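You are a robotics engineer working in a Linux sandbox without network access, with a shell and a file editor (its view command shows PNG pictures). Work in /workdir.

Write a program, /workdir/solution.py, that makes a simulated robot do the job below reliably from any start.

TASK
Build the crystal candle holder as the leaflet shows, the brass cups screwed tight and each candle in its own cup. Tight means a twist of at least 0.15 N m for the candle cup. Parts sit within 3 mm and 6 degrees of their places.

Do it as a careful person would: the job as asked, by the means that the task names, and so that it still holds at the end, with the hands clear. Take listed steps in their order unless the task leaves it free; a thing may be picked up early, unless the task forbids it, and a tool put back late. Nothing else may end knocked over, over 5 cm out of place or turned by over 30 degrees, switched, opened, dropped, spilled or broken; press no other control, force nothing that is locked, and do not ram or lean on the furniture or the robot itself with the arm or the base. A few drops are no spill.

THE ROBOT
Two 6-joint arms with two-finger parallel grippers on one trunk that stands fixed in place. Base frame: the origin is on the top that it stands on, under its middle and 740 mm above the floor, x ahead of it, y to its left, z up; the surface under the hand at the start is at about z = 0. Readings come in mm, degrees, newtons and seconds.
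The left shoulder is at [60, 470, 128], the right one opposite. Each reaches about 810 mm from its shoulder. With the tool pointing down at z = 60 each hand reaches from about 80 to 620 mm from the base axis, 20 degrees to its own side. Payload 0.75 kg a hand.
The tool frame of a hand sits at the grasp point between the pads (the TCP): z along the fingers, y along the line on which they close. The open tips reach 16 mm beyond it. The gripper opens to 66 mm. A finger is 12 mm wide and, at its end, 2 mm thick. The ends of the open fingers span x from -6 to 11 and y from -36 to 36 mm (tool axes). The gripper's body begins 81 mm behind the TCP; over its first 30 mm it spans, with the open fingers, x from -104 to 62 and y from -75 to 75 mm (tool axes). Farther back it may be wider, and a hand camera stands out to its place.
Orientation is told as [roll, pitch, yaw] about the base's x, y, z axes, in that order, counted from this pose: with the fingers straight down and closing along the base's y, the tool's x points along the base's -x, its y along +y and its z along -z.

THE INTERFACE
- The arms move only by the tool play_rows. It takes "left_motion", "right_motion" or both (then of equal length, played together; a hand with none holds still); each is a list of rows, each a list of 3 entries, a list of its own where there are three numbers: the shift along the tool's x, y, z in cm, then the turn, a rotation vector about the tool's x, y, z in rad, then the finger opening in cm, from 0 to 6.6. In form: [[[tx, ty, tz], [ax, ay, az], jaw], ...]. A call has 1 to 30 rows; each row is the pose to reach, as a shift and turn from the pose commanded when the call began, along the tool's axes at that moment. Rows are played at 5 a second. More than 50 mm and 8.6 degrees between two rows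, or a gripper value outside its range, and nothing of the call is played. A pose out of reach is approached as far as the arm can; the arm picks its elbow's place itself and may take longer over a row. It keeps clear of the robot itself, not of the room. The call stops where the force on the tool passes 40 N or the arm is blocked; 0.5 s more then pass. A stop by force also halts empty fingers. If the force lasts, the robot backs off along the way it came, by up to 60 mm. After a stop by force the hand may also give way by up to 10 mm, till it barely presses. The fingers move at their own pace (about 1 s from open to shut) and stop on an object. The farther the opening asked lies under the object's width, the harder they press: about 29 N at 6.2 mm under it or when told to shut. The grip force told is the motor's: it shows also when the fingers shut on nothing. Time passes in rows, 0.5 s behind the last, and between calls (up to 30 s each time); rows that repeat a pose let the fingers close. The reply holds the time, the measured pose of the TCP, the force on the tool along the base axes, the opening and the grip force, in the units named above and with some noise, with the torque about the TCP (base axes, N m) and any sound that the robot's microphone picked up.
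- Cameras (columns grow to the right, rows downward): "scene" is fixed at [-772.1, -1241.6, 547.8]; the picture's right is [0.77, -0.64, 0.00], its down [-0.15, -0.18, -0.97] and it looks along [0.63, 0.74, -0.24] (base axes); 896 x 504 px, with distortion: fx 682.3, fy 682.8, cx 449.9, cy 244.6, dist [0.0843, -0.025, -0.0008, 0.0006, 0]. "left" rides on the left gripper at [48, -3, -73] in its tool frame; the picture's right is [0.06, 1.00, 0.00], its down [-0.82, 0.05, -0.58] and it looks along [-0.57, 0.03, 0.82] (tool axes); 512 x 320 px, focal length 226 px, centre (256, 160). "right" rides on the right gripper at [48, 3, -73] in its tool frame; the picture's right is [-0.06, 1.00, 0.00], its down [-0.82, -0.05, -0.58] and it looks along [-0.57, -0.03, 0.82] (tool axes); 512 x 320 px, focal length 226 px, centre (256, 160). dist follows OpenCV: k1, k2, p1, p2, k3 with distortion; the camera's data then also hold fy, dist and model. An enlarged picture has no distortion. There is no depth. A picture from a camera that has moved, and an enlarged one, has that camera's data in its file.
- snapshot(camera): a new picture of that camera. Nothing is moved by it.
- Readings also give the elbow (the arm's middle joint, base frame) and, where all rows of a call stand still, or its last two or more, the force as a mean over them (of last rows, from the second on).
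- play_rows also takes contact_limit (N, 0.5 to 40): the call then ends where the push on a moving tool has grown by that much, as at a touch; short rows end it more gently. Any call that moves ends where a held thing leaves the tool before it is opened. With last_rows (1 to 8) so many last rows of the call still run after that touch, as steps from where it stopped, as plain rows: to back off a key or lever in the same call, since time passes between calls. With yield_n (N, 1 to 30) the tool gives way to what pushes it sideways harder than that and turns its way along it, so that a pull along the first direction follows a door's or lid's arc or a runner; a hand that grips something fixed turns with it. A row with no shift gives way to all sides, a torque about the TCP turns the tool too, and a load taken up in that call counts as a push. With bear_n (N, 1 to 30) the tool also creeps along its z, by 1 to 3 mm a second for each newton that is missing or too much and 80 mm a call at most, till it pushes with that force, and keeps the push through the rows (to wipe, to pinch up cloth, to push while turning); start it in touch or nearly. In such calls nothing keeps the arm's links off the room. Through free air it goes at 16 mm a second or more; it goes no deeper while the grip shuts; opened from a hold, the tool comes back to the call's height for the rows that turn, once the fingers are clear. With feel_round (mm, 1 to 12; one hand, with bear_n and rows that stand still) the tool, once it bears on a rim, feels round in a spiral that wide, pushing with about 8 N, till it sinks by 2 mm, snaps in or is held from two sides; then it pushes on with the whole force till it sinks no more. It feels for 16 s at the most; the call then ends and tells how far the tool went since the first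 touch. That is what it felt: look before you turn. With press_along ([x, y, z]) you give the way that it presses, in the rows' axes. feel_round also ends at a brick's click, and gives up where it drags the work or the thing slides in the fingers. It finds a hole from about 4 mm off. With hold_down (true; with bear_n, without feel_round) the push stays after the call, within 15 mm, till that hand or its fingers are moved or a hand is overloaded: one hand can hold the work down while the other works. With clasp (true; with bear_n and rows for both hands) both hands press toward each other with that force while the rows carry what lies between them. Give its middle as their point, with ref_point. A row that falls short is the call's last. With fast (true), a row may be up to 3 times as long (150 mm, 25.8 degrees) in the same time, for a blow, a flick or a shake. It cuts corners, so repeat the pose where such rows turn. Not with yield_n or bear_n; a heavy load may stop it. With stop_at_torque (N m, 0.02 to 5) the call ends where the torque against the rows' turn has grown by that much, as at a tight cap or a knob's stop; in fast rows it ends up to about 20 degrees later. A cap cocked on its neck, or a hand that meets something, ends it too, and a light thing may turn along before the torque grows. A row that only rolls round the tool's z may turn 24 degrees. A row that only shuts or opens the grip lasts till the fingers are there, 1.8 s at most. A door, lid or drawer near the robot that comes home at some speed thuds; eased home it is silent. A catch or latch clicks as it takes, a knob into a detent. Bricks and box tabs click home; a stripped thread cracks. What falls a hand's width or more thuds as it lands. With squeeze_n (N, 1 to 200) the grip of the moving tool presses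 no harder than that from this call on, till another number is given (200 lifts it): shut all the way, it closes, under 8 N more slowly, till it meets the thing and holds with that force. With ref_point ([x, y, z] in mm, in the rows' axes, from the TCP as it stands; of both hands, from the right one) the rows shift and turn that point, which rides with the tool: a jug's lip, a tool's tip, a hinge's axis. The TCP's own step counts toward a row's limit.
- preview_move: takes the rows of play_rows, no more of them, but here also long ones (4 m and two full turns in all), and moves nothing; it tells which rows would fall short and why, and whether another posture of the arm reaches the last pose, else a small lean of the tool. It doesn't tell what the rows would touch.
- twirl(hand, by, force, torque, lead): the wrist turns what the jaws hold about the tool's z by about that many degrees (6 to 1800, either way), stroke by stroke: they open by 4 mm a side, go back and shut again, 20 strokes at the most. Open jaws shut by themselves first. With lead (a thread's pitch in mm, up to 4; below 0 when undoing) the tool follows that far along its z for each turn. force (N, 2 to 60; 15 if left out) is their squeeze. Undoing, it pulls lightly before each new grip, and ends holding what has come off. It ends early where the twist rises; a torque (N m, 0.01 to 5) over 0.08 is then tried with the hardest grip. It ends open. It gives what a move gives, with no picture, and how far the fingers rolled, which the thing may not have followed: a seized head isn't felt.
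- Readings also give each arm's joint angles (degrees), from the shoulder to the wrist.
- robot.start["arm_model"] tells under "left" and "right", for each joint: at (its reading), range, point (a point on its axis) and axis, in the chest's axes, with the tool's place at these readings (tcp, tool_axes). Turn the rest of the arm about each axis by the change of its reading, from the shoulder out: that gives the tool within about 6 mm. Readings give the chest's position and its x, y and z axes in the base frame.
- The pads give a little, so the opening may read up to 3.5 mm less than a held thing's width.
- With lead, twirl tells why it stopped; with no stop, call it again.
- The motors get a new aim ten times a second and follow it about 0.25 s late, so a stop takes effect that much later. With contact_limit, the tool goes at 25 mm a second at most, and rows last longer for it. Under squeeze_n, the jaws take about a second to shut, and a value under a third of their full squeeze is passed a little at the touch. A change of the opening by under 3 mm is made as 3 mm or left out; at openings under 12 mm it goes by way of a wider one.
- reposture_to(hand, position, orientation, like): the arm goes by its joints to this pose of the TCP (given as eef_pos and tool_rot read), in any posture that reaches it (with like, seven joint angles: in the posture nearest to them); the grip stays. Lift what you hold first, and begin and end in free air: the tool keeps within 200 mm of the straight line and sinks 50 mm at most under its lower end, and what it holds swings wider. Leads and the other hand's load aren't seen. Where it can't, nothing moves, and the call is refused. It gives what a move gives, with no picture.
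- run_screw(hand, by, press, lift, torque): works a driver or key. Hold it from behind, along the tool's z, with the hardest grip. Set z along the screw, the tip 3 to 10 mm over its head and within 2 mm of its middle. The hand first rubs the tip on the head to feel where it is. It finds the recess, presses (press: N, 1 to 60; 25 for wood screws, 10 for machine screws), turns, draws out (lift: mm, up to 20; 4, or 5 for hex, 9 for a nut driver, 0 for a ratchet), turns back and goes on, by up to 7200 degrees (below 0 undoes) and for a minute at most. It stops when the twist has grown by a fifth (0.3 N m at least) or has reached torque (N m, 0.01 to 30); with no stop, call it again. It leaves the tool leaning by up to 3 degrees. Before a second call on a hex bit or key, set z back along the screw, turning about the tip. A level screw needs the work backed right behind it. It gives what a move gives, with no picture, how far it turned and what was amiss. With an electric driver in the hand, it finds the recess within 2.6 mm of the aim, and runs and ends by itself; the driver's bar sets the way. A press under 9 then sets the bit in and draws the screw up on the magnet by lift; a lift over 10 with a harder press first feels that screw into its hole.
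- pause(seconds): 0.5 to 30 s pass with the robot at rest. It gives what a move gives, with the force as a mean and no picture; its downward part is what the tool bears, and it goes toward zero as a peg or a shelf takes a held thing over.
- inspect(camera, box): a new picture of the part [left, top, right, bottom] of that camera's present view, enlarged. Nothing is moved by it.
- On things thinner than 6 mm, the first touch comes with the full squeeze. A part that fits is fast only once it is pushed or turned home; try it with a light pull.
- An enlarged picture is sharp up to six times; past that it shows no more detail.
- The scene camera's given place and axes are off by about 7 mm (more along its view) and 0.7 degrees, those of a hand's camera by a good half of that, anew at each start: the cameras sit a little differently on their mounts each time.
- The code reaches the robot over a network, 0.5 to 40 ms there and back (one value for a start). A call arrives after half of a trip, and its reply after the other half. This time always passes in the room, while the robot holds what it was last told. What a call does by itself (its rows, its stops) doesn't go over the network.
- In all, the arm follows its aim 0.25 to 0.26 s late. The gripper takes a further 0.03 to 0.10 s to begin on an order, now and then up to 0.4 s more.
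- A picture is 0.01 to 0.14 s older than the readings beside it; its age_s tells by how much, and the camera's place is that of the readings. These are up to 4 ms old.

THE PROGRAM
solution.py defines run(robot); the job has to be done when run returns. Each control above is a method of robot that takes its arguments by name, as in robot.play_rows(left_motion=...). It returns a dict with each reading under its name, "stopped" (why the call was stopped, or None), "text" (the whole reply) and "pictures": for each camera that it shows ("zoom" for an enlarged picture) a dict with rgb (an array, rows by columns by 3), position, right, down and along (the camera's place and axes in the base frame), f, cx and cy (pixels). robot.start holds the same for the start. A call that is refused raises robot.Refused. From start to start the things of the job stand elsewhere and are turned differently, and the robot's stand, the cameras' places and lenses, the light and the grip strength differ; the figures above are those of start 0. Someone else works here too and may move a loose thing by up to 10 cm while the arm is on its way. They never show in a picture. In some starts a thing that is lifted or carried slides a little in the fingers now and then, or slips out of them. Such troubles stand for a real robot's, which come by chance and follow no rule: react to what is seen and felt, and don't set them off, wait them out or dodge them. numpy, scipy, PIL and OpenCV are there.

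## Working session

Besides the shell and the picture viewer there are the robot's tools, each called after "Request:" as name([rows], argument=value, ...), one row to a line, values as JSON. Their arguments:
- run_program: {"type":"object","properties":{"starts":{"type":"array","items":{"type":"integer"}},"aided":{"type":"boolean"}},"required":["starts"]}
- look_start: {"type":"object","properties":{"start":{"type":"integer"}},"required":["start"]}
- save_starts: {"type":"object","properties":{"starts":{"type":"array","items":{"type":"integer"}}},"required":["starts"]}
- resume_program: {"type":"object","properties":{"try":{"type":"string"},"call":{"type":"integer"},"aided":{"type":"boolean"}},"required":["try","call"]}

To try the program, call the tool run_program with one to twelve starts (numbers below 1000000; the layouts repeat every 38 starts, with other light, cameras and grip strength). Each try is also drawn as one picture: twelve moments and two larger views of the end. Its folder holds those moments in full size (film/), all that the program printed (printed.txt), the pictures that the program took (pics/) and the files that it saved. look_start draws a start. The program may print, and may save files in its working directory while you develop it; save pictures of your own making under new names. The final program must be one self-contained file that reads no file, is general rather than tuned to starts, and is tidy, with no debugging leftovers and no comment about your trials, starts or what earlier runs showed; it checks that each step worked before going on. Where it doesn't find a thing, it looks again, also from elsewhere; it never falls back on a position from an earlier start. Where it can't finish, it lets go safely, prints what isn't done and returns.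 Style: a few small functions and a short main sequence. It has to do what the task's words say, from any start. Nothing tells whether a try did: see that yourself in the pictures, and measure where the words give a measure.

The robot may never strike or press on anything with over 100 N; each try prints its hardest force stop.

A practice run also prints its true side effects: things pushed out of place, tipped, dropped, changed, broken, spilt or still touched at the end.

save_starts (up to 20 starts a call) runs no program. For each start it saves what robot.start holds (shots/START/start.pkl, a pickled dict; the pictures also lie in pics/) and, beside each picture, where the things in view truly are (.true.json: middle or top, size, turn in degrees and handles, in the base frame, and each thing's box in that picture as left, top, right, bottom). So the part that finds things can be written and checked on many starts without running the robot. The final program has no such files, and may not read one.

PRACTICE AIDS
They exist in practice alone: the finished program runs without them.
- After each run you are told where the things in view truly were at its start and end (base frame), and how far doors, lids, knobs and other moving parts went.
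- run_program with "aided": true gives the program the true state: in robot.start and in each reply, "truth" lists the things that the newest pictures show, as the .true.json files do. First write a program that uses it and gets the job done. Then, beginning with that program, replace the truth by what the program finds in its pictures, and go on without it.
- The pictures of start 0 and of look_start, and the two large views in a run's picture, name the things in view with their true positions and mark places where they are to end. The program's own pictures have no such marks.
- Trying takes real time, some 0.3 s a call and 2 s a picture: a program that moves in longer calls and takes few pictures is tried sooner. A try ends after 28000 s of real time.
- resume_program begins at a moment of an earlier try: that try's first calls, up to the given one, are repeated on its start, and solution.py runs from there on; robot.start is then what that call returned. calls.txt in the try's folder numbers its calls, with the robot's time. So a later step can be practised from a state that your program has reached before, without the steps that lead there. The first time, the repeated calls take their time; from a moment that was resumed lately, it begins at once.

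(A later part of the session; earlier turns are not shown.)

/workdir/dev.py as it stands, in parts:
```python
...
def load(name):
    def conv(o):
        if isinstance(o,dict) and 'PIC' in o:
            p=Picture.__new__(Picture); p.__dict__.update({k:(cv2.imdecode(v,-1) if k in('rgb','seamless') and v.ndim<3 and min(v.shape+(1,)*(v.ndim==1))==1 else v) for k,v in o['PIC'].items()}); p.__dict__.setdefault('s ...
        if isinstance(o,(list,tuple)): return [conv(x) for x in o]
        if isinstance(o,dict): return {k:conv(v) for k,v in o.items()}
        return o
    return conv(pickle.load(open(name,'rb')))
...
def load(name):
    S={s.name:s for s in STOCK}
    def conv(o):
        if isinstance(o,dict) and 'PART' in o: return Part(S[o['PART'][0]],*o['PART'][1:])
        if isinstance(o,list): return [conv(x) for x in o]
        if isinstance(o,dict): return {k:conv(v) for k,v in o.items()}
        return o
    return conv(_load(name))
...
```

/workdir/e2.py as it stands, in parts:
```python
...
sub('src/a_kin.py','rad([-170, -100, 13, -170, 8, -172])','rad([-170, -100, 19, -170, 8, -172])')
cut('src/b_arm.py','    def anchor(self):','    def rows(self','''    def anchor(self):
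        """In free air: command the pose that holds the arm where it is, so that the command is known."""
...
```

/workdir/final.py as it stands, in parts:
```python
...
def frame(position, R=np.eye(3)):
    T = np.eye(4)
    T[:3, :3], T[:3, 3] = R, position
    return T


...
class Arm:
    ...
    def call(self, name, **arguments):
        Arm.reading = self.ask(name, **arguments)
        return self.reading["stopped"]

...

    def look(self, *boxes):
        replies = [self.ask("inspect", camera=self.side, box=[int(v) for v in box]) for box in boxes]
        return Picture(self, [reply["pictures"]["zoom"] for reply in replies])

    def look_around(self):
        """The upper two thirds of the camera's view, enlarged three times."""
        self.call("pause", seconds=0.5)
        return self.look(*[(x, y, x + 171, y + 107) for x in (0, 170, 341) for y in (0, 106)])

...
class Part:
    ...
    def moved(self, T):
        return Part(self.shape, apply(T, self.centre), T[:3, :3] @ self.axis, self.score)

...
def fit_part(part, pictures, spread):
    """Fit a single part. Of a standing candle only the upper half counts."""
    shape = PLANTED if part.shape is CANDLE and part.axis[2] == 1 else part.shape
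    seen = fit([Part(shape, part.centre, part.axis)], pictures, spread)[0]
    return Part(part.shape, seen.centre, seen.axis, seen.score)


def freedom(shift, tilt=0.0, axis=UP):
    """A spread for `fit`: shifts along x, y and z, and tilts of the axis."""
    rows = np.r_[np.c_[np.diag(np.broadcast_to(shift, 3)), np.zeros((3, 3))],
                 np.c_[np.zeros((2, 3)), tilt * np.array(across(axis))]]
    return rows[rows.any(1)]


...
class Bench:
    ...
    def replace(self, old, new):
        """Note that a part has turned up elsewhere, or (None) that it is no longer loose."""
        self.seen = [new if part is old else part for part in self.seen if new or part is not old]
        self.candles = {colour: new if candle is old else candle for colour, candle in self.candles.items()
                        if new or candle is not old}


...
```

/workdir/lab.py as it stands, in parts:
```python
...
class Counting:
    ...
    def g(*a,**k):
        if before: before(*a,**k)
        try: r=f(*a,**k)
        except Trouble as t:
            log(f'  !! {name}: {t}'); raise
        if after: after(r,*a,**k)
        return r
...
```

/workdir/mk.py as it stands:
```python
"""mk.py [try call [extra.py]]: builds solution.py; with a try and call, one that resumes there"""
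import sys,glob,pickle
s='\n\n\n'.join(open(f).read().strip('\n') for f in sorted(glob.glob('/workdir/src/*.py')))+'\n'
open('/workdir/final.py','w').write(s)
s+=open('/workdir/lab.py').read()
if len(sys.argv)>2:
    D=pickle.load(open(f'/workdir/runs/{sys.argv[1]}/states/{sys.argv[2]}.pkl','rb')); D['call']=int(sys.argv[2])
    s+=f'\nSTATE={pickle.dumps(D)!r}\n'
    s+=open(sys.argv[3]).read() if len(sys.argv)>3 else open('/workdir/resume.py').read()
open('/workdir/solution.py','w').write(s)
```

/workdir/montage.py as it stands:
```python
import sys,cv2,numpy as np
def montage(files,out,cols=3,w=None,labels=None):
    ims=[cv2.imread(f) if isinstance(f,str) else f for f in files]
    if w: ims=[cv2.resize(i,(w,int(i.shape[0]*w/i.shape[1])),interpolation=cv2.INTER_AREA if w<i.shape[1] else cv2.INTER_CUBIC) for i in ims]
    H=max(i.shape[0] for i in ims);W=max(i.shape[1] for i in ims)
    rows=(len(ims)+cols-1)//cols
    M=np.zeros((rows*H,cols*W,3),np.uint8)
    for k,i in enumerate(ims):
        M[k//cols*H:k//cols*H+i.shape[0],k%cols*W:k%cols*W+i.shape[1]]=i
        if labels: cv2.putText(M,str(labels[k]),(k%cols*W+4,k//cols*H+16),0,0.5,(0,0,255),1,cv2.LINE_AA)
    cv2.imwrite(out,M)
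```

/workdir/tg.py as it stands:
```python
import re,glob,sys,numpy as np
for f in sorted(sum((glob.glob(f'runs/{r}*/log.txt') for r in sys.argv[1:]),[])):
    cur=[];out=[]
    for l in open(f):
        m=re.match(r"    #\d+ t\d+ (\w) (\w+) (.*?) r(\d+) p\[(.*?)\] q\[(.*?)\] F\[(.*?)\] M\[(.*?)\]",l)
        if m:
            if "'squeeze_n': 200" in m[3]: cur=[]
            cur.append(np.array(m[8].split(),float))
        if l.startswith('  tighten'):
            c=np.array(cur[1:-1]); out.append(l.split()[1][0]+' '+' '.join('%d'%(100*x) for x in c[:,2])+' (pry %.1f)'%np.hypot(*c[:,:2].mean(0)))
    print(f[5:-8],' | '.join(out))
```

View /workdir/v/m.png

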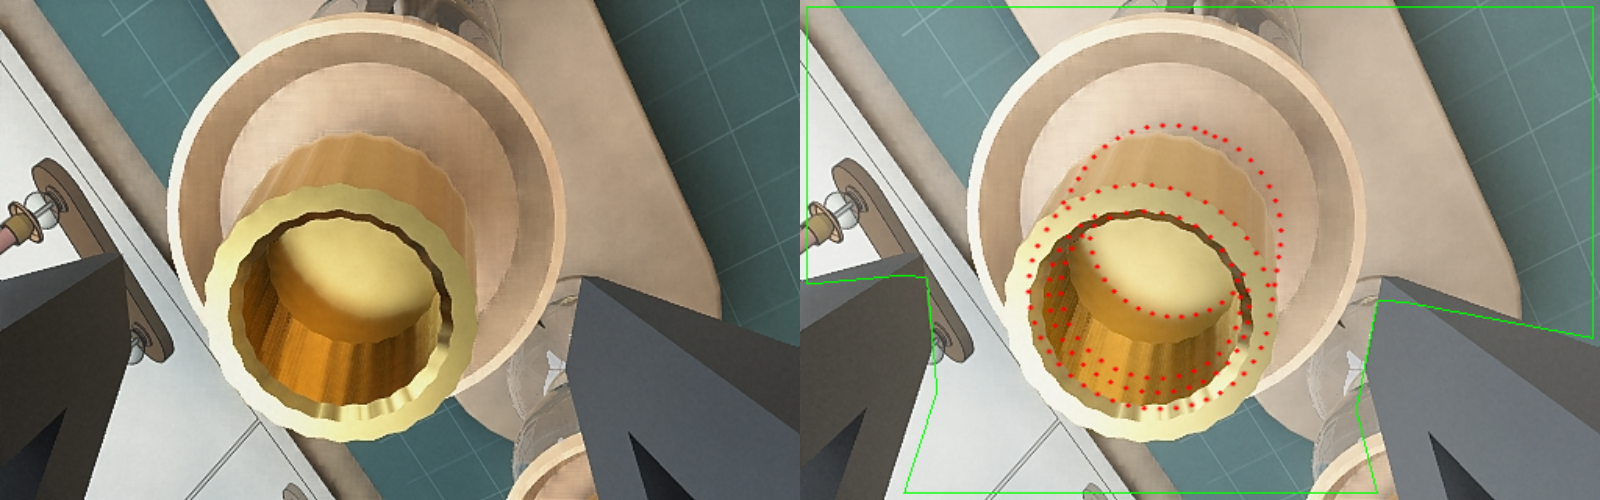

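```bash
cd /workdir; cat > t15.py <<'E'
from dev import *
D=load('runs/045_start305/looks/0753_seat.pkl'); g=D['goal']
for dz in (0,1.75,3.5):
  for x,y in((0,0),(2,0),(-2,0),(0,2),(0,-2)):
    r=fit_part(g.moved(frame([x,y,dz])),D['pics'],freedom([1,1,2],.03)); print(x,y,dz,'%.2f'%r.score,r.centre-g.centre)
E
python t15.py; grep -h "!! .*is not in its place" runs/03[5-9]*/log.txt runs/04*/log.txt | sort | uniq -c;  for f in runs/03[5-9]*/log.txt runs/04*/log.txt; do grep -B1 "^  seat" -A1 $f | grep -B1 "!! .*not in its place\|^RECOVER" | grep seat | sed "s|^|${f:5:12}|"; done | cut -c1-150
```

```text
0 0 0 0.22 [ 3.47 -1.54 -3.54]
2 0 0 0.23 [ 4.23 -1.22  0.73]
-2 0 0 0.14 [ 2.07 -2.18 -0.32]
0 2 0 0.19 [ 4.35 -0.96  0.51]
0 -2 0 0.22 [ 3.63 -1.54 -3.89]
0 0 1.75 0.23 [ 4.21 -1.23  0.79]
2 0 1.75 0.23 [ 4.23 -1.2   0.74]
-2 0 1.75 0.16 [ 1.13 -2.48  1.83]
0 2 1.75 0.17 [ 4.84 -0.22 -1.28]
0 -2 1.75 0.21 [ 3.43 -1.66  1.6 ]
0 0 3.5 0.34 [ 3.7  -2.32  7.62]
2 0 3.5 0.23 [ 4.22 -1.22  0.77]
-2 0 3.5 0.12 [-0.   -2.01  3.91]
0 2 3.5 0.13 [ 0.71 -0.8   2.47]
0 -2 3.5 0.47 [ 3.09 -3.19  8.7 ]
      6   !! screw: the cup is not in its place
035_start152  seat candle [354.8  27.3 253.5] ax [-0.02  0.02  1.  ] s 0.35 off [-0.08  0.58  1.  ]
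035_start153  seat cup [345.2  24.  211.8] ax [-0.03  0.02  1.  ] s 0.24 off [-2.03 -1.6   2.32]
035_start157  seat cup [395.9 -28.  107.5] ax [0.01 0.   1.  ] s 0.47 off [ 0.88 -0.01  2.  ]
035_start157  seat cup [396.  -28.1 107.4] ax [-0.01 -0.    1.  ] s 0.48 off [ 0.49 -0.52  1.87]
035_start157  seat candle [393.9  72.4 250.3] ax [0. 0. 1.] s 0.45 off [-1.73  0.31 -2.2 ]
035_start158  seat cup [394.8  74.6 208.2] ax [0.02 0.02 1.  ] s 0.24 off [-4.02  0.9  -1.3 ]
035_start158  seat candle [399.4  74.  249.5] ax [-0.02  0.01  1.  ] s 0.46 off [ 0.3   0.12 -2.97]
035_start159  seat candle [354.8  24.5 252.7] ax [-0.03  0.01  1.  ] s 0.32 off [ 1.65 -0.21  0.22]
035_start164  seat candle [254.7  25.4 253.9] ax [ 0.   -0.01  1.  ] s 0.33 off [-1.07  0.9   1.42]
036_start199  seat cup [353.4  21.6 212.3] ax [0.   0.01 1.  ] s 0.47 off [ 1.96 -1.39  2.8 ]
036_start199  seat candle [353.8  21.  254.9] ax [0.01 0.   1.  ] s 0.49 off [-0.68  0.39  2.39]
036_start205  seat candle [350.9  22.8 250.2] ax [-0.01 -0.01  1.  ] s 0.39 off [-0.15  0.11 -2.25]
036_start206  seat candle [353.3  26.9 250.2] ax [-0.03  0.    1.  ] s 0.40 off [-0.3   0.3  -2.31]
036_start208  seat candle [398.3  73.5 252. ] ax [0. 0. 1.] s 0.33 off [-0.94 -0.19 -0.53]
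036_start210  seat candle [357.2  75.7 253.9] ax [-0.  0.  1.] s 0.41 off [ 1.17 -0.14  1.44]
037_start211  seat candle [351.1  27.4 250.4] ax [ 0.01 -0.01  1.  ] s 0.39 off [-0.89  2.07 -2.11]
037_start213  seat candle [346.4  27.1 250.3] ax [-0.01 -0.    1.  ] s 0.40 off [-0.07  0.31 -2.17]
037_start215  seat candle [348.   24.7 250.2] ax [-0.02 -0.    1.  ] s 0.41 off [-0.48 -0.94 -2.28]
037_start216  seat candle [351.2  25.2 249.5] ax [ 0.01 -0.01  1.  ] s 0.44 off [-1.12  0.28 -2.96]
037_start217  seat candle [343.3  25.5 249.9] ax [-0. -0.  1.] s 0.39 off [-0.86  0.35 -2.64]
037_start218  seat candle [404.8  75.5 250.4] ax [-0.04  0.01  1.  ] s 0.50 off [ 1.19 -0.05 -2.06]
038_start220  seat candle [300.   25.9 249.9] ax [0.01 0.01 1.  ] s 0.40 off [-1.28  0.7  -2.57]
038_start222  seat candle [346.5  24.5 253.5] ax [-0.02  0.01  1.  ] s 0.37 off [0.55 0.98 1.03]
038_start223  seat candle [396.8  73.4 249.5] ax [0.02 0.01 1.  ] s 0.44 off [-1.18 -0.02 -3.02]
038_start224  seat candle [405.8  74.3 252. ] ax [-0.04  0.01  1.  ] s 0.41 off [ 2.22 -0.05 -0.47]
038_start225  seat candle [398.5  73.6 249.9] ax [-0.04  0.01  1.  ] s 0.46 off [ 1.51 -0.04 -2.55]
039_start226  seat candle [398.8  73.7 249.6] ax [-0.04  0.    1.  ] s 0.43 off [ 1.77 -1.49 -2.89]
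039_start227  seat candle [351.4  23.1 253. ] ax [-0.02  0.02  1.  ] s 0.35 off [-0.49 -0.87  0.47]
039_start229  seat candle [347.3  25.8 249.5] ax [ 0. -0.  1.] s 0.36 off [ 0.32  0.19 -2.99]
039_start231  seat candle [254.8  24.4 253. ] ax [-0.03  0.02  1.  ] s 0.36 off [ 0.42 -1.21  0.54]
039_start245  seat candle [352.9  21.9 250.8] ax [0.01 0.01 1.  ] s 0.24 off [ 0.99 -1.14 -1.71]
039_start257  seat candle [348.8  24.9 253.8] ax [-0.02  0.02  1.  ] s 0.39 off [-0.56  0.54  1.35]
041_start230  seat candle [350.9  71.  253. ] ax [0. 0. 1.] s 0.34 off [ 0.6  -1.3   0.46]
041_start232  seat candle [398.3  72.7 250. ] ax [-0.01  0.    1.  ] s 0.43 off [-0.48 -0.88 -2.54]
041_start236  seat candle [344.7  25.3 250.6] ax [-0.    0.01  1.  ] s 0.37 off [-0.06  1.07 -1.85]
041_start238  seat candle [347.7  20.8 254.4] ax [-0.03  0.01  1.  ] s 0.41 off [ 0.3  -0.12  1.89]
041_start239  seat candle [351.5  22.3 249.8] ax [0. 0. 1.] s 0.37 off [ 0.27 -0.17 -2.66]
041_start241  seat candle [358.7  23.9 249.9] ax [ 0.01 -0.01  1.  ] s 0.43 off [ 0.65  0.02 -2.57]
044_start242  seat candle [394.4  73.7 252.6] ax [-0.04  0.01  1.  ] s 0.38 off [1.2  0.02 0.09]
044_start247  seat candle [250.9  24.5 254.7] ax [-0.01 -0.    1.  ] s 0.22 off [-0.33  0.88  2.24]
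044_start250  seat candle [404.8  74.7 253.9] ax [-0.02  0.01  1.  ] s 0.33 off [0.12 0.55 1.39]
044_start252  seat candle [352.   75.1 249.2] ax [-0.01 -0.    1.  ] s 0.39 off [-0.14  0.21 -3.31]
044_start259  seat candle [299.   75.1 251.3] ax [-0.01  0.    1.  ] s 0.25 off [ 1.87  0.07 -1.18]
045_start252  seat candle [352.7  74.7 253.6] ax [-0.  0.  1.] s 0.36 off [ 1.03 -0.69  1.07]
045_start269  seat candle [253.2  27.8 253.4] ax [-0.03  0.03  1.  ] s 0.26 off [1.19 0.4  0.86]
045_start305  seat cup [350.4  23.5 206. ] ax [0.09 0.03 1.  ] s 0.22 off [ 3.47 -1.54 -3.54]
045_start305  seat candle [347.3  23.9 252.9] ax [-0.03  0.02  1.  ] s 0.41 off [-0.15 -1.3   0.37]
045_start306  seat candle [349.4  72.6 253.3] ax [-0.02  0.02  1.  ] s 0.39 off [ 0.02 -0.31  0.85]
045_start308  seat candle [399.3  72.8 250. ] ax [-0.03  0.    1.  ] s 0.45 off [ 0.69 -0.38 -2.47]
```

```bash
cd /workdir; python - <<'E'
p='src/b_arm.py'; s=open(p).read()
old='''    def look(self, *boxes):
'''
s=s.replace(old,old+'''        self.call("pause", seconds=0.5)  # a picture is older than its readings, so the arm has to be at rest
''')
old='''        """The upper two thirds of the camera's view, enlarged three times."""
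        self.call("pause", seconds=0.5)
'''
assert old in s
s=s.replace(old,'''        """The upper two thirds of the camera's view, enlarged three times."""
''')
open(p,'w').write(s)
E
python mk.py; awk 'length>120' final.py; python -c "import final"
```

```text
(no output)
```

Request:
run_program(starts=[304,309,310,311,312,313])

```text
start 304: the program ran to its end; ended at 1831 s after 1794 calls; force stops 0; side effects: none; picture: runs/046_start304/film.png
truly, at the start (base frame, mm): crystal ball middle [378.0, 244.0, 28.0], turned 121.0 degrees; spool spacer middle [167.0, 204.0, 12.0], turned -165.0 degrees; crystal ball middle [91.0, 61.0, 19.0], turned -144.0 degrees; drip dish middle [273.0, -185.0, 16.0], turned -32.0 degrees; green candle middle [220.0, -57.0, 59.0], turned -90.0 degrees; crystal ball middle [236.0, 424.0, 19.0], turned -102.0 degrees; spool spacer middle [207.0, 141.0, 16.0], turned -25.0 degrees; crystal ball middle [109.0, 229.0, 19.0], turned 178.0 degrees; spool spacer middle [363.0, 337.0, 16.0], turned 49.0 degrees; crystal ball middle [87.0, 342.0, 19.0], turned -40.0 degrees; drip dish middle [256.0, -278.0, 16.0], turned 173.0 degrees; cream candle middle [220.0, -102.0, 59.0], turned -90.0 degrees; crystal ball middle [433.0, 376.0, 19.0], turned -125.0 degrees; drip dish middle [359.0, -174.0, 16.0], turned -83.0 degrees; pink candle middle [220.0, -12.0, 59.0], turned -90.0 degrees; candle cup middle [104.0, -140.0, 17.0], turned -51.0 degrees
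truly, at the end (base frame, mm): crystal ball middle [350.0, 124.0, 62.0], turned -139.0 degrees; crystal ball middle [351.0, -76.0, 62.0], turned 52.0 degrees; drip dish middle [350.0, 124.0, 140.0], turned -177.0 degrees; green candle middle [350.0, 124.0, 201.0], turned 11.0 degrees; crystal ball middle [350.0, 25.0, 114.0], turned 164.0 degrees; crystal ball middle [351.0, 124.0, 114.0], turned -179.0 degrees; crystal ball middle [351.0, 23.0, 166.0], turned -160.0 degrees; drip dish middle [350.0, -76.0, 88.0], turned 126.0 degrees; cream candle middle [350.0, 24.0, 253.0], turned 15.0 degrees; crystal ball middle [350.0, 24.0, 62.0], turned -104.0 degrees; drip dish middle [350.0, 24.0, 192.0], turned -103.0 degrees; pink candle middle [351.0, -76.0, 149.0], turned 165.0 degrees; candle cup middle [351.0, -76.0, 106.0], turned 79.0 degrees; candle cup middle [351.0, 24.0, 210.0], turned -25.0 degrees; candle cup middle [351.0, 124.0, 158.0], turned -115.0 degrees
the left arm was stopped: stopped in row 1 (left hand): the held thing left the tool; the commanded pose is now the measured one
the left arm was stopped: stopped in row 7 (left hand): the held thing left the tool; the commanded pose is now the measured one
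a spool is not where it was seen

start 309: the program ran to its end; ended at 1669 s after 1398 calls; force stops 0; side effects: none; picture: runs/046_start309/film.png
truly, at the start (base frame, mm): crystal ball middle [463.0, 264.0, 28.0], turned 111.0 degrees; spool spacer middle [124.0, 17.0, 7.0], turned -34.0 degrees; crystal ball middle [108.0, 122.0, 19.0], turned -103.0 degrees; drip dish middle [79.0, -81.0, 7.0], turned -133.0 degrees; green candle middle [270.0, -7.0, 59.0], turned -90.0 degrees; crystal ball middle [90.0, 314.0, 19.0], turned -172.0 degrees; spool spacer middle [287.0, 120.0, 16.0], turned 78.0 degrees; crystal ball middle [262.0, 461.0, 19.0], turned -160.0 degrees; spool spacer middle [395.0, 280.0, 16.0], turned 145.0 degrees; crystal ball middle [379.0, 344.0, 28.0], turned -36.0 degrees; drip dish middle [327.0, -147.0, 16.0], turned -173.0 degrees; cream candle middle [270.0, -52.0, 59.0], turned -90.0 degrees; crystal ball middle [408.0, 463.0, 19.0], turned 26.0 degrees; drip dish middle [450.0, -130.0, 16.0], turned -90.0 degrees; pink candle middle [270.0, 38.0, 59.0], turned -90.0 degrees; candle cup middle [608.0, -166.0, 17.0], turned -43.0 degrees
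truly, at the end (base frame, mm): crystal ball middle [401.0, 74.0, 114.0], turned 165.0 degrees; crystal ball middle [402.0, -25.0, 62.0], turned 152.0 degrees; drip dish middle [401.0, 75.0, 192.0], turned 70.0 degrees; green candle middle [402.0, 175.0, 201.0], turned 10.0 degrees; crystal ball middle [401.0, 74.0, 166.0], turned 126.0 degrees; crystal ball middle [402.0, 175.0, 114.0], turned -177.0 degrees; spool spacer middle [402.0, 74.0, 88.0], turned -154.0 degrees; crystal ball middle [402.0, 74.0, 62.0], turned -81.0 degrees; drip dish middle [402.0, 175.0, 140.0], turned -177.0 degrees; cream candle middle [402.0, 74.0, 253.0], turned -105.0 degrees; crystal ball middle [402.0, 175.0, 62.0], turned 76.0 degrees; drip dish middle [402.0, -25.0, 88.0], turned 48.0 degrees; pink candle middle [402.0, -25.0, 149.0], turned -90.0 degrees; candle cup middle [402.0, 75.0, 210.0], turned -42.0 degrees; candle cup middle [403.0, 175.0, 158.0], turned -9.0 degrees; candle cup middle [402.0, -25.0, 106.0], turned -142.0 degrees
a dish is not where it was seen

start 310: the program ran to its end; ended at 1448 s after 1148 calls; force stops 0; side effects: none; picture: runs/046_start310/film.png
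truly, at the start (base frame, mm): crystal ball middle [564.0, 343.0, 19.0], turned -177.0 degrees; spool spacer middle [363.0, 366.0, 16.0], turned -9.0 degrees; crystal ball middle [312.0, 220.0, 28.0], turned -95.0 degrees; drip dish middle [117.0, -108.0, 7.0], turned -42.0 degrees; green candle middle [270.0, -7.0, 59.0], turned -90.0 degrees; crystal ball middle [489.0, 479.0, 19.0], turned -66.0 degrees; spool spacer middle [147.0, 174.0, 7.0], turned -48.0 degrees; crystal ball middle [140.0, 309.0, 19.0], turned 34.0 degrees; spool spacer middle [271.0, 155.0, 16.0], turned 119.0 degrees; crystal ball middle [405.0, 460.0, 19.0], turned -13.0 degrees; drip dish middle [365.0, -130.0, 16.0], turned -90.0 degrees; cream candle middle [270.0, -52.0, 59.0], turned -90.0 degrees; crystal ball middle [406.0, 286.0, 28.0], turned -177.0 degrees; drip dish middle [580.0, -215.0, 7.0], turned -101.0 degrees; pink candle middle [270.0, 38.0, 59.0], turned -90.0 degrees; candle cup middle [104.0, 36.0, 17.0], turned -18.0 degrees
truly, at the end (base frame, mm): crystal ball middle [401.0, -25.0, 62.0], turned -143.0 degrees; spool spacer middle [401.0, 75.0, 140.0], turned 111.0 degrees; crystal ball middle [401.0, 74.0, 62.0], turned -166.0 degrees; drip dish middle [402.0, 75.0, 192.0], turned 78.0 degrees; green candle middle [401.0, 175.0, 201.0], turned 10.0 degrees; crystal ball middle [402.0, 174.0, 114.0], turned -82.0 degrees; spool spacer middle [402.0, 174.0, 88.0], turned -144.0 degrees; crystal ball middle [402.0, 74.0, 166.0], turned 19.0 degrees; spool spacer middle [402.0, 74.0, 88.0], turned -153.0 degrees; crystal ball middle [402.0, 174.0, 62.0], turned 18.0 degrees; drip dish middle [402.0, 174.0, 140.0], turned -26.0 degrees; cream candle middle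 [401.0, 75.0, 253.0], turned -105.0 degrees; crystal ball middle [402.0, 75.0, 114.0], turned -117.0 degrees; drip dish middle [400.0, -25.0, 88.0], turned -42.0 degrees; pink candle middle [401.0, -26.0, 149.0], turned -90.0 degrees; candle cup middle [402.0, 175.0, 158.0], turned 163.0 degrees

start 311: the program ran to its end; ended at 1414 s after 1128 calls; force stops 0; side effects: none; picture: runs/046_start311/film.png
truly, at the start (base frame, mm): crystal ball middle [580.0, 244.0, 19.0], turned 74.0 degrees; spool spacer middle [361.0, -238.0, 16.0], turned 174.0 degrees; crystal ball middle [397.0, 245.0, 28.0], turned 117.0 degrees; drip dish middle [79.0, -133.0, 7.0], turned -80.0 degrees; green candle middle [220.0, -57.0, 59.0], turned -90.0 degrees; crystal ball middle [107.0, 71.0, 19.0], turned 63.0 degrees; spool spacer middle [319.0, 201.0, 16.0], turned 107.0 degrees; crystal ball middle [298.0, 408.0, 19.0], turned -150.0 degrees; spool spacer middle [87.0, 220.0, 7.0], turned 49.0 degrees; crystal ball middle [216.0, 400.0, 19.0], turned -14.0 degrees; drip dish middle [315.0, -180.0, 16.0], turned -90.0 degrees; cream candle middle [220.0, -102.0, 59.0], turned -90.0 degrees; crystal ball middle [540.0, 325.0, 19.0], turned -103.0 degrees; drip dish middle [400.0, -180.0, 16.0], turned -90.0 degrees; pink candle middle [220.0, -12.0, 59.0], turned -90.0 degrees; candle cup middle [255.0, -184.0, 26.0], turned -91.0 degrees
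truly, at the end (base frame, mm): crystal ball middle [352.0, 124.0, 62.0], turned 130.0 degrees; spool spacer middle [351.0, 24.0, 140.0], turned -110.0 degrees; crystal ball middle [352.0, 24.0, 114.0], turned -97.0 degrees; drip dish middle [352.0, 124.0, 140.0], turned 39.0 degrees; green candle middle [351.0, 124.0, 201.0], turned 10.0 degrees; crystal ball middle [352.0, -76.0, 62.0], turned -92.0 degrees; spool spacer middle [352.0, 24.0, 88.0], turned -173.0 degrees; crystal ball middle [351.0, 124.0, 114.0], turned -165.0 degrees; spool spacer middle [352.0, 124.0, 88.0], turned -57.0 degrees; crystal ball middle [352.0, 24.0, 166.0], turned 136.0 degrees; drip dish middle [352.0, -76.0, 88.0], turned -150.0 degrees; cream candle middle [351.0, 24.0, 253.0], turned 15.0 degrees; crystal ball middle [352.0, 24.0, 62.0], turned -79.0 degrees; drip dish middle [351.0, 24.0, 192.0], turned -115.0 degrees; pink candle middle [351.0, -76.0, 149.0], turned 165.0 degrees; candle cup middle [351.0, -76.0, 106.0], turned 3.0 degrees

start 312: the program ran to its end; ended at 1543 s after 1394 calls; force stops 0; side effects: none; picture: runs/046_start312/film.png
truly, at the start (base frame, mm): crystal ball middle [336.0, 418.0, 19.0], turned -141.0 degrees; spool spacer middle [113.0, 345.0, 7.0], turned -120.0 degrees; crystal ball middle [176.0, 216.0, 28.0], turned -94.0 degrees; drip dish middle [230.0, -180.0, 16.0], turned -90.0 degrees; green candle middle [220.0, -57.0, 59.0], turned -90.0 degrees; crystal ball middle [503.0, 303.0, 19.0], turned 80.0 degrees; spool spacer middle [168.0, 144.0, 13.0], turned -76.0 degrees; crystal ball middle [395.0, 235.0, 28.0], turned 118.0 degrees; spool spacer middle [234.0, 82.0, 16.0], turned -85.0 degrees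; crystal ball middle [328.0, 313.0, 28.0], turned -102.0 degrees; drip dish middle [368.0, -178.0, 16.0], turned 162.0 degrees; cream candle middle [220.0, -102.0, 59.0], turned -90.0 degrees; crystal ball middle [38.0, 226.0, 19.0], turned 21.0 degrees; drip dish middle [494.0, -289.0, 7.0], turned -125.0 degrees; pink candle middle [220.0, -12.0, 59.0], turned -90.0 degrees; candle cup middle [127.0, -81.0, 17.0], turned -155.0 degrees
truly, at the end (base frame, mm): crystal ball middle [351.0, 26.0, 166.0], turned 146.0 degrees; crystal ball middle [351.0, 126.0, 62.0], turned -108.0 degrees; drip dish middle [351.0, 27.0, 192.0], turned -135.0 degrees; green candle middle [351.0, 126.0, 201.0], turned 10.0 degrees; crystal ball middle [351.0, 26.0, 114.0], turned 146.0 degrees; crystal ball middle [351.0, 126.0, 114.0], turned 100.0 degrees; crystal ball middle [351.0, 26.0, 62.0], turned 164.0 degrees; drip dish middle [351.0, -74.0, 88.0], turned -8.0 degrees; cream candle middle [350.0, 26.0, 253.0], turned 15.0 degrees; crystal ball middle [350.0, -73.0, 62.0], turned -180.0 degrees; drip dish middle [351.0, 127.0, 140.0], turned 165.0 degrees; pink candle middle [350.0, -74.0, 149.0], turned 165.0 degrees; candle cup middle [350.0, -74.0, 106.0], turned -32.0 degrees; candle cup middle [351.0, 26.0, 210.0], turned 137.0 degrees; candle cup middle [351.0, 126.0, 158.0], turned 138.0 degrees
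the left arm was stopped: stopped in row 11 (left hand): the held thing left the tool; the commanded pose is now the measured one

start 313: the program ran to its end; ended at 1356 s after 1135 calls; force stops 0; side effects: none; picture: runs/046_start313/film.png
truly, at the start (base frame, mm): crystal ball middle [100.0, 326.0, 19.0], turned 154.0 degrees; spool spacer middle [284.0, 240.0, 16.0], turned -50.0 degrees; crystal ball middle [103.0, 110.0, 19.0], turned -119.0 degrees; drip dish middle [115.0, -239.0, 7.0], turned -103.0 degrees; green candle middle [220.0, -57.0, 59.0], turned -90.0 degrees; spool spacer middle [480.0, 409.0, 7.0], turned -178.0 degrees; crystal ball middle [416.0, 212.0, 28.0], turned 6.0 degrees; crystal ball middle [420.0, 276.0, 28.0], turned 89.0 degrees; drip dish middle [403.0, -286.0, 16.0], turned 57.0 degrees; cream candle middle [220.0, -102.0, 59.0], turned -90.0 degrees; crystal ball middle [553.0, 336.0, 19.0], turned 0.0 degrees; drip dish middle [525.0, -275.0, 7.0], turned 93.0 degrees; pink candle middle [220.0, -12.0, 59.0], turned -90.0 degrees; candle cup middle [260.0, -286.0, 26.0], turned -134.0 degrees; candle cup middle [280.0, -170.0, 26.0], turned -12.0 degrees; candle cup middle [380.0, -193.0, 26.0], turned -150.0 degrees
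truly, at the end (base frame, mm): crystal ball middle [351.0, 26.0, 166.0], turned 63.0 degrees; spool spacer middle [351.0, 125.0, 88.0], turned 165.0 degrees; crystal ball middle [352.0, 125.0, 62.0], turned -109.0 degrees; drip dish middle [352.0, 126.0, 140.0], turned -32.0 degrees; green candle middle [351.0, 126.0, 201.0], turned 10.0 degrees; crystal ball middle [351.0, -75.0, 62.0], turned -23.0 degrees; spool spacer middle [352.0, 26.0, 140.0], turned 142.0 degrees; crystal ball middle [351.0, 125.0, 114.0], turned -9.0 degrees; spool spacer middle [351.0, 25.0, 88.0], turned -77.0 degrees; crystal ball middle [351.0, 25.0, 114.0], turned 138.0 degrees; drip dish middle [350.0, 26.0, 192.0], turned 52.0 degrees; cream candle middle [350.0, 25.0, 253.0], turned 15.0 degrees; crystal ball middle [351.0, 26.0, 62.0], turned 50.0 degrees; drip dish middle [351.0, -74.0, 88.0], turned -4.0 degrees; pink candle middle [351.0, -74.0, 149.0], turned 165.0 degrees; candle cup middle [351.0, 26.0, 210.0], turned -67.0 degrees
```

```bash
cd /workdir; python tg.py 046; for r in 304 309 312; do echo == $r; grep -v "^    #\|^          err\|preview" runs/046_start$r/log.txt | grep -B4 -A14 "^RECOVER" | grep -v "stock \(green\|cream\|pink\)\|holder\|seat candle\|STEP candle\|candle" | cut -c1-150 | head -75; done
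```

```text
046_start304 T 25 28 24 37 (pry 0.1) | T 24 25 26 25 28 26 18 0 17 28 31 34 (pry 0.0) | T 19 13 19 18 19 25 23 30 28 34 (pry 0.2)
046_start309 T 26 33 35 (pry 0.0) | T 16 21 23 19 22 21 27 31 35 (pry 0.0) | T 19 21 25 22 28 31 28 35 (pry 0.1)
046_start310 T 19 24 27 33 36 (pry 0.0) | T 21 24 25 27 30 35 (pry 0.1) | T 37 (pry 0.1)
046_start311 T 33 34 (pry 0.1) | T 11 17 28 25 26 28 27 32 40 (pry 0.0) | T 19 19 19 25 21 26 28 30 30 34 (pry 0.1)
046_start312 T 31 35 (pry 0.0) | T 24 23 19 24 28 31 30 33 37 (pry 0.0) | T 26 25 25 27 28 31 31 30 21 28 23 14 (pry 0.1)
046_start313 T 18 28 28 32 35 (pry 0.1) | T 21 25 27 30 31 28 33 36 (pry 0.0) | T 18 21 21 19 22 25 27 26 28 30 24 14 28 26 (pry 0.2)
== 304
  plan 0.70 left ball [437.6 376.7  19.7] ax [0. 0. 1.] s 0.26 slant 55 -> [354.6  25.7  61.5]
  locate ball [437.8 376.6  19.2] ax [0. 0. 1.] s 0.38 moved [ 0.25 -0.05 -0.54]
  locate ball [437.9 376.2  18.9] ax [0. 0. 1.] s 0.39 moved [ 0.03 -0.44 -0.27]
  !! put: the left arm was stopped: stopped in row 1 (left hand): the held thing left the tool; the commanded pose is now the measured one
RECOVER
  seat ball [355.   26.1  60.9] ax [ 0.03 -0.04  1.  ] s 0.10 off [ 0.36  0.41 -0.57]
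  stock ball [382.5 244.8  28.2] ax [0. 0. 1.] s 0.40
  stock ball [ 91.5 342.9  18.5] ax [0. 0. 1.] s 0.27
  stock ball [446.8 378.7  19.4] ax [0. 0. 1.] s 0.24
  stock ball [113.4 229.6  18.9] ax [0. 0. 1.] s 0.20
  stock ball [95.8 61.2 18.5] ax [0. 0. 1.] s 0.20
  stock ball [239.7 424.9  18.3] ax [0. 0. 1.] s 0.18
  stock spool [211.6 141.7  16.2] ax [0. 0. 1.] s 0.50
  stock spool [367.5 337.5  16.2] ax [0. 0. 1.] s 0.46
  stock spool [171.7 204.9  12.3] ax [-0.55 -0.    0.83] s 0.36
  stock dish [ 260.5 -277.2   15.9] ax [0. 0. 1.] s 0.47
  stock dish [ 363.5 -173.1   15.8] ax [0. 0. 1.] s 0.45
  stock dish [ 277.4 -184.1   15.9] ax [0. 0. 1.] s 0.44
--
  plan 0.86 left ball [113.4 229.6  18.9] ax [0. 0. 1.] s 0.20 slant 35 -> [354.6  25.7 113.5]
  locate ball [113.9 228.7  18.9] ax [0. 0. 1.] s 0.39 moved [ 0.52 -0.93  0.  ]
  locate ball [113.3 228.8  19.1] ax [0. 0. 1.] s 0.39 moved [-0.64  0.09  0.22]
  !! put: the left arm was stopped: stopped in row 7 (left hand): the held thing left the tool; the commanded pose is now the measured one
RECOVER
  seat ball [355.   25.9 114. ] ax [0.04 0.03 1.  ] s 0.09 off [0.56 0.   0.53]
  stock ball [ 91.5 343.1  18.6] ax [0. 0. 1.] s 0.25
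  stock ball [156.7 185.1  18.9] ax [0. 0. 1.] s 0.25
  stock ball [241.8 422.8  22.5] ax [-0.74 -0.38  0.56] s 0.20
  stock spool [211.5 141.7  15.9] ax [0. 0. 1.] s 0.49
  stock dish [ 363.5 -173.2   16.1] ax [0. 0. 1.] s 0.45
  stock dish [ 277.5 -184.3   16.1] ax [0. 0. 1.] s 0.43
  stock dish [ 260.4 -277.    16.3] ax [0. 0. 1.] s 0.39
  stock cup [ 108.6 -139.7   16.6] ax [0. 0. 1.] s 0.47
  stock cup [ 422.  -320.8   14.7] ax [-0.05 -1.    0.  ] s 0.37
  stock cup [ 347.5 -319.2   14.8] ax [-0.04 -1.    0.  ] s 0.36
--
STEP spool tall call 820 real 889
  plan 0.67 left spool [211.5 141.7  15.9] ax [0. 0. 1.] s 0.49 slant 15 -> [354.4  25.9 139.5]
  !! locate: a spool is not where it was seen
  !! take: a spool is not where it was seen
RECOVER
  seat spool [355.8  26.4 133.1] ax [ 0.13 -0.06  0.99] s -0.01 off [ 1.32  0.41 -6.4 ]
  stock ball [ 91.5 342.9  18.4] ax [0. 0. 1.] s 0.28
  stock spool [279.8 158.4  16. ] ax [0. 0. 1.] s 0.49
  stock dish [ 363.5 -173.1   16. ] ax [0. 0. 1.] s 0.45
  stock dish [ 277.5 -184.1   16. ] ax [0. 0. 1.] s 0.45
  stock dish [ 260.3 -277.    16. ] ax [0. 0. 1.] s 0.43
  stock cup [ 108.6 -139.5   16.9] ax [0. 0. 1.] s 0.46
  stock cup [ 422.1 -320.9   14.6] ax [-0.05 -1.    0.  ] s 0.38
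  stock cup [ 347.5 -319.4   15. ] ax [-0.05 -1.    0.  ] s 0.36
  plan 0.66 left spool [279.8 158.4  16. ] ax [0. 0. 1.] s 0.49 slant 15 -> [354.5  26.  139.5]
--
RECOVER
== 309
  plan 0.76 left dish [149.7  49.6   6.1] ax [-0. -0.  1.] s 0.70 slant 15 -> [395.8 172.3 139.5]
  locate dish [149.4  48.6   7.1] ax [0. 0. 1.] s 0.67 moved [-0.29 -1.03  0.95]
  !! locate: a dish is not where it was seen
  !! take: a dish is not where it was seen
RECOVER
  seat dish [395.6 174.7 135.9] ax [-0.06  0.07  1.  ] s 0.02 off [-0.94  2.69 -3.65]
  stock dish [ 446.2 -132.7   16. ] ax [0. 0. 1.] s 0.43
  stock dish [139.5 108.3   7.2] ax [0. 0. 1.] s 0.41
  stock cup [ 447.1 -215.    25.9] ax [0. 0. 1.] s 0.48
  stock cup [ 260.8 -143.5   26. ] ax [0. 0. 1.] s 0.44
  stock cup [ 604.9 -169.6   17.1] ax [0. 0. 1.] s 0.44
  plan 0.82 left dish [139.5 108.3   7.2] ax [0. 0. 1.] s 0.41 slant 8 -> [396.6 172.  139.5]
  locate dish [139.1 107.8   7.3] ax [0. 0. 1.] s 0.66 moved [-0.42 -0.53  0.14]
  locate dish [139.3 107.8   7.3] ax [0. 0. 1.] s 0.63 moved [0.15 0.   0.  ]
  in hand dish [-2.   0.4 13.5] ax [ 0.14  0.   -0.99] s 0.55 moved [-0.36  0.43  0.27] [ 0.1  -0.23  0.01] world dish [399.1 171.6 171.2] ax [-0.    
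--
RECOVER
== 312
  plan 0.69 left spool [228.8  81.8  16.1] ax [0. 0. 1.] s 0.52 slant 15 -> [345.  124.8  87.5]
  locate spool [228.9  81.8  16. ] ax [0. 0. 1.] s 0.72 moved [ 0.04 -0.09 -0.18]
  locate spool [229.   81.8  15.9] ax [0. 0. 1.] s 0.64 moved [ 0.1   0.03 -0.09]
  !! put: the left arm was stopped: stopped in row 11 (left hand): the held thing left the tool; the commanded pose is now the measured one
RECOVER
  seat spool [345.7 124.   80.9] ax [ 0.03 -0.04  1.  ] s 0.02 off [ 0.72 -1.46 -6.64]
  stock ball [389.9 235.   27.9] ax [0. 0. 1.] s 0.36
  stock ball [498.6 302.8  19. ] ax [0. 0. 1.] s 0.34
  stock ball [330.5 416.9  18.8] ax [0. 0. 1.] s 0.24
  stock spool [248.5  84.3  16.1] ax [0. 0. 1.] s 0.43
  stock spool [107.8 344.4   7.2] ax [0. 0. 1.] s 0.38
  stock dish [ 489.4 -288.7    7. ] ax [0. 0. 1.] s 0.47
  stock dish [ 362.8 -177.9   15.9] ax [0. 0. 1.] s 0.44
  stock dish [ 224.9 -180.    16.1] ax [0. 0. 1.] s 0.42
  stock cup [121.8 -81.1  16.8] ax [0. 0. 1.] s 0.46
  stock cup [  40.4 -105.2   16.7] ax [0. 0. 1.] s 0.45
  stock cup [ 333.9 -278.9   25.8] ax [0. 0. 1.] s 0.41
--
RECOVER
```

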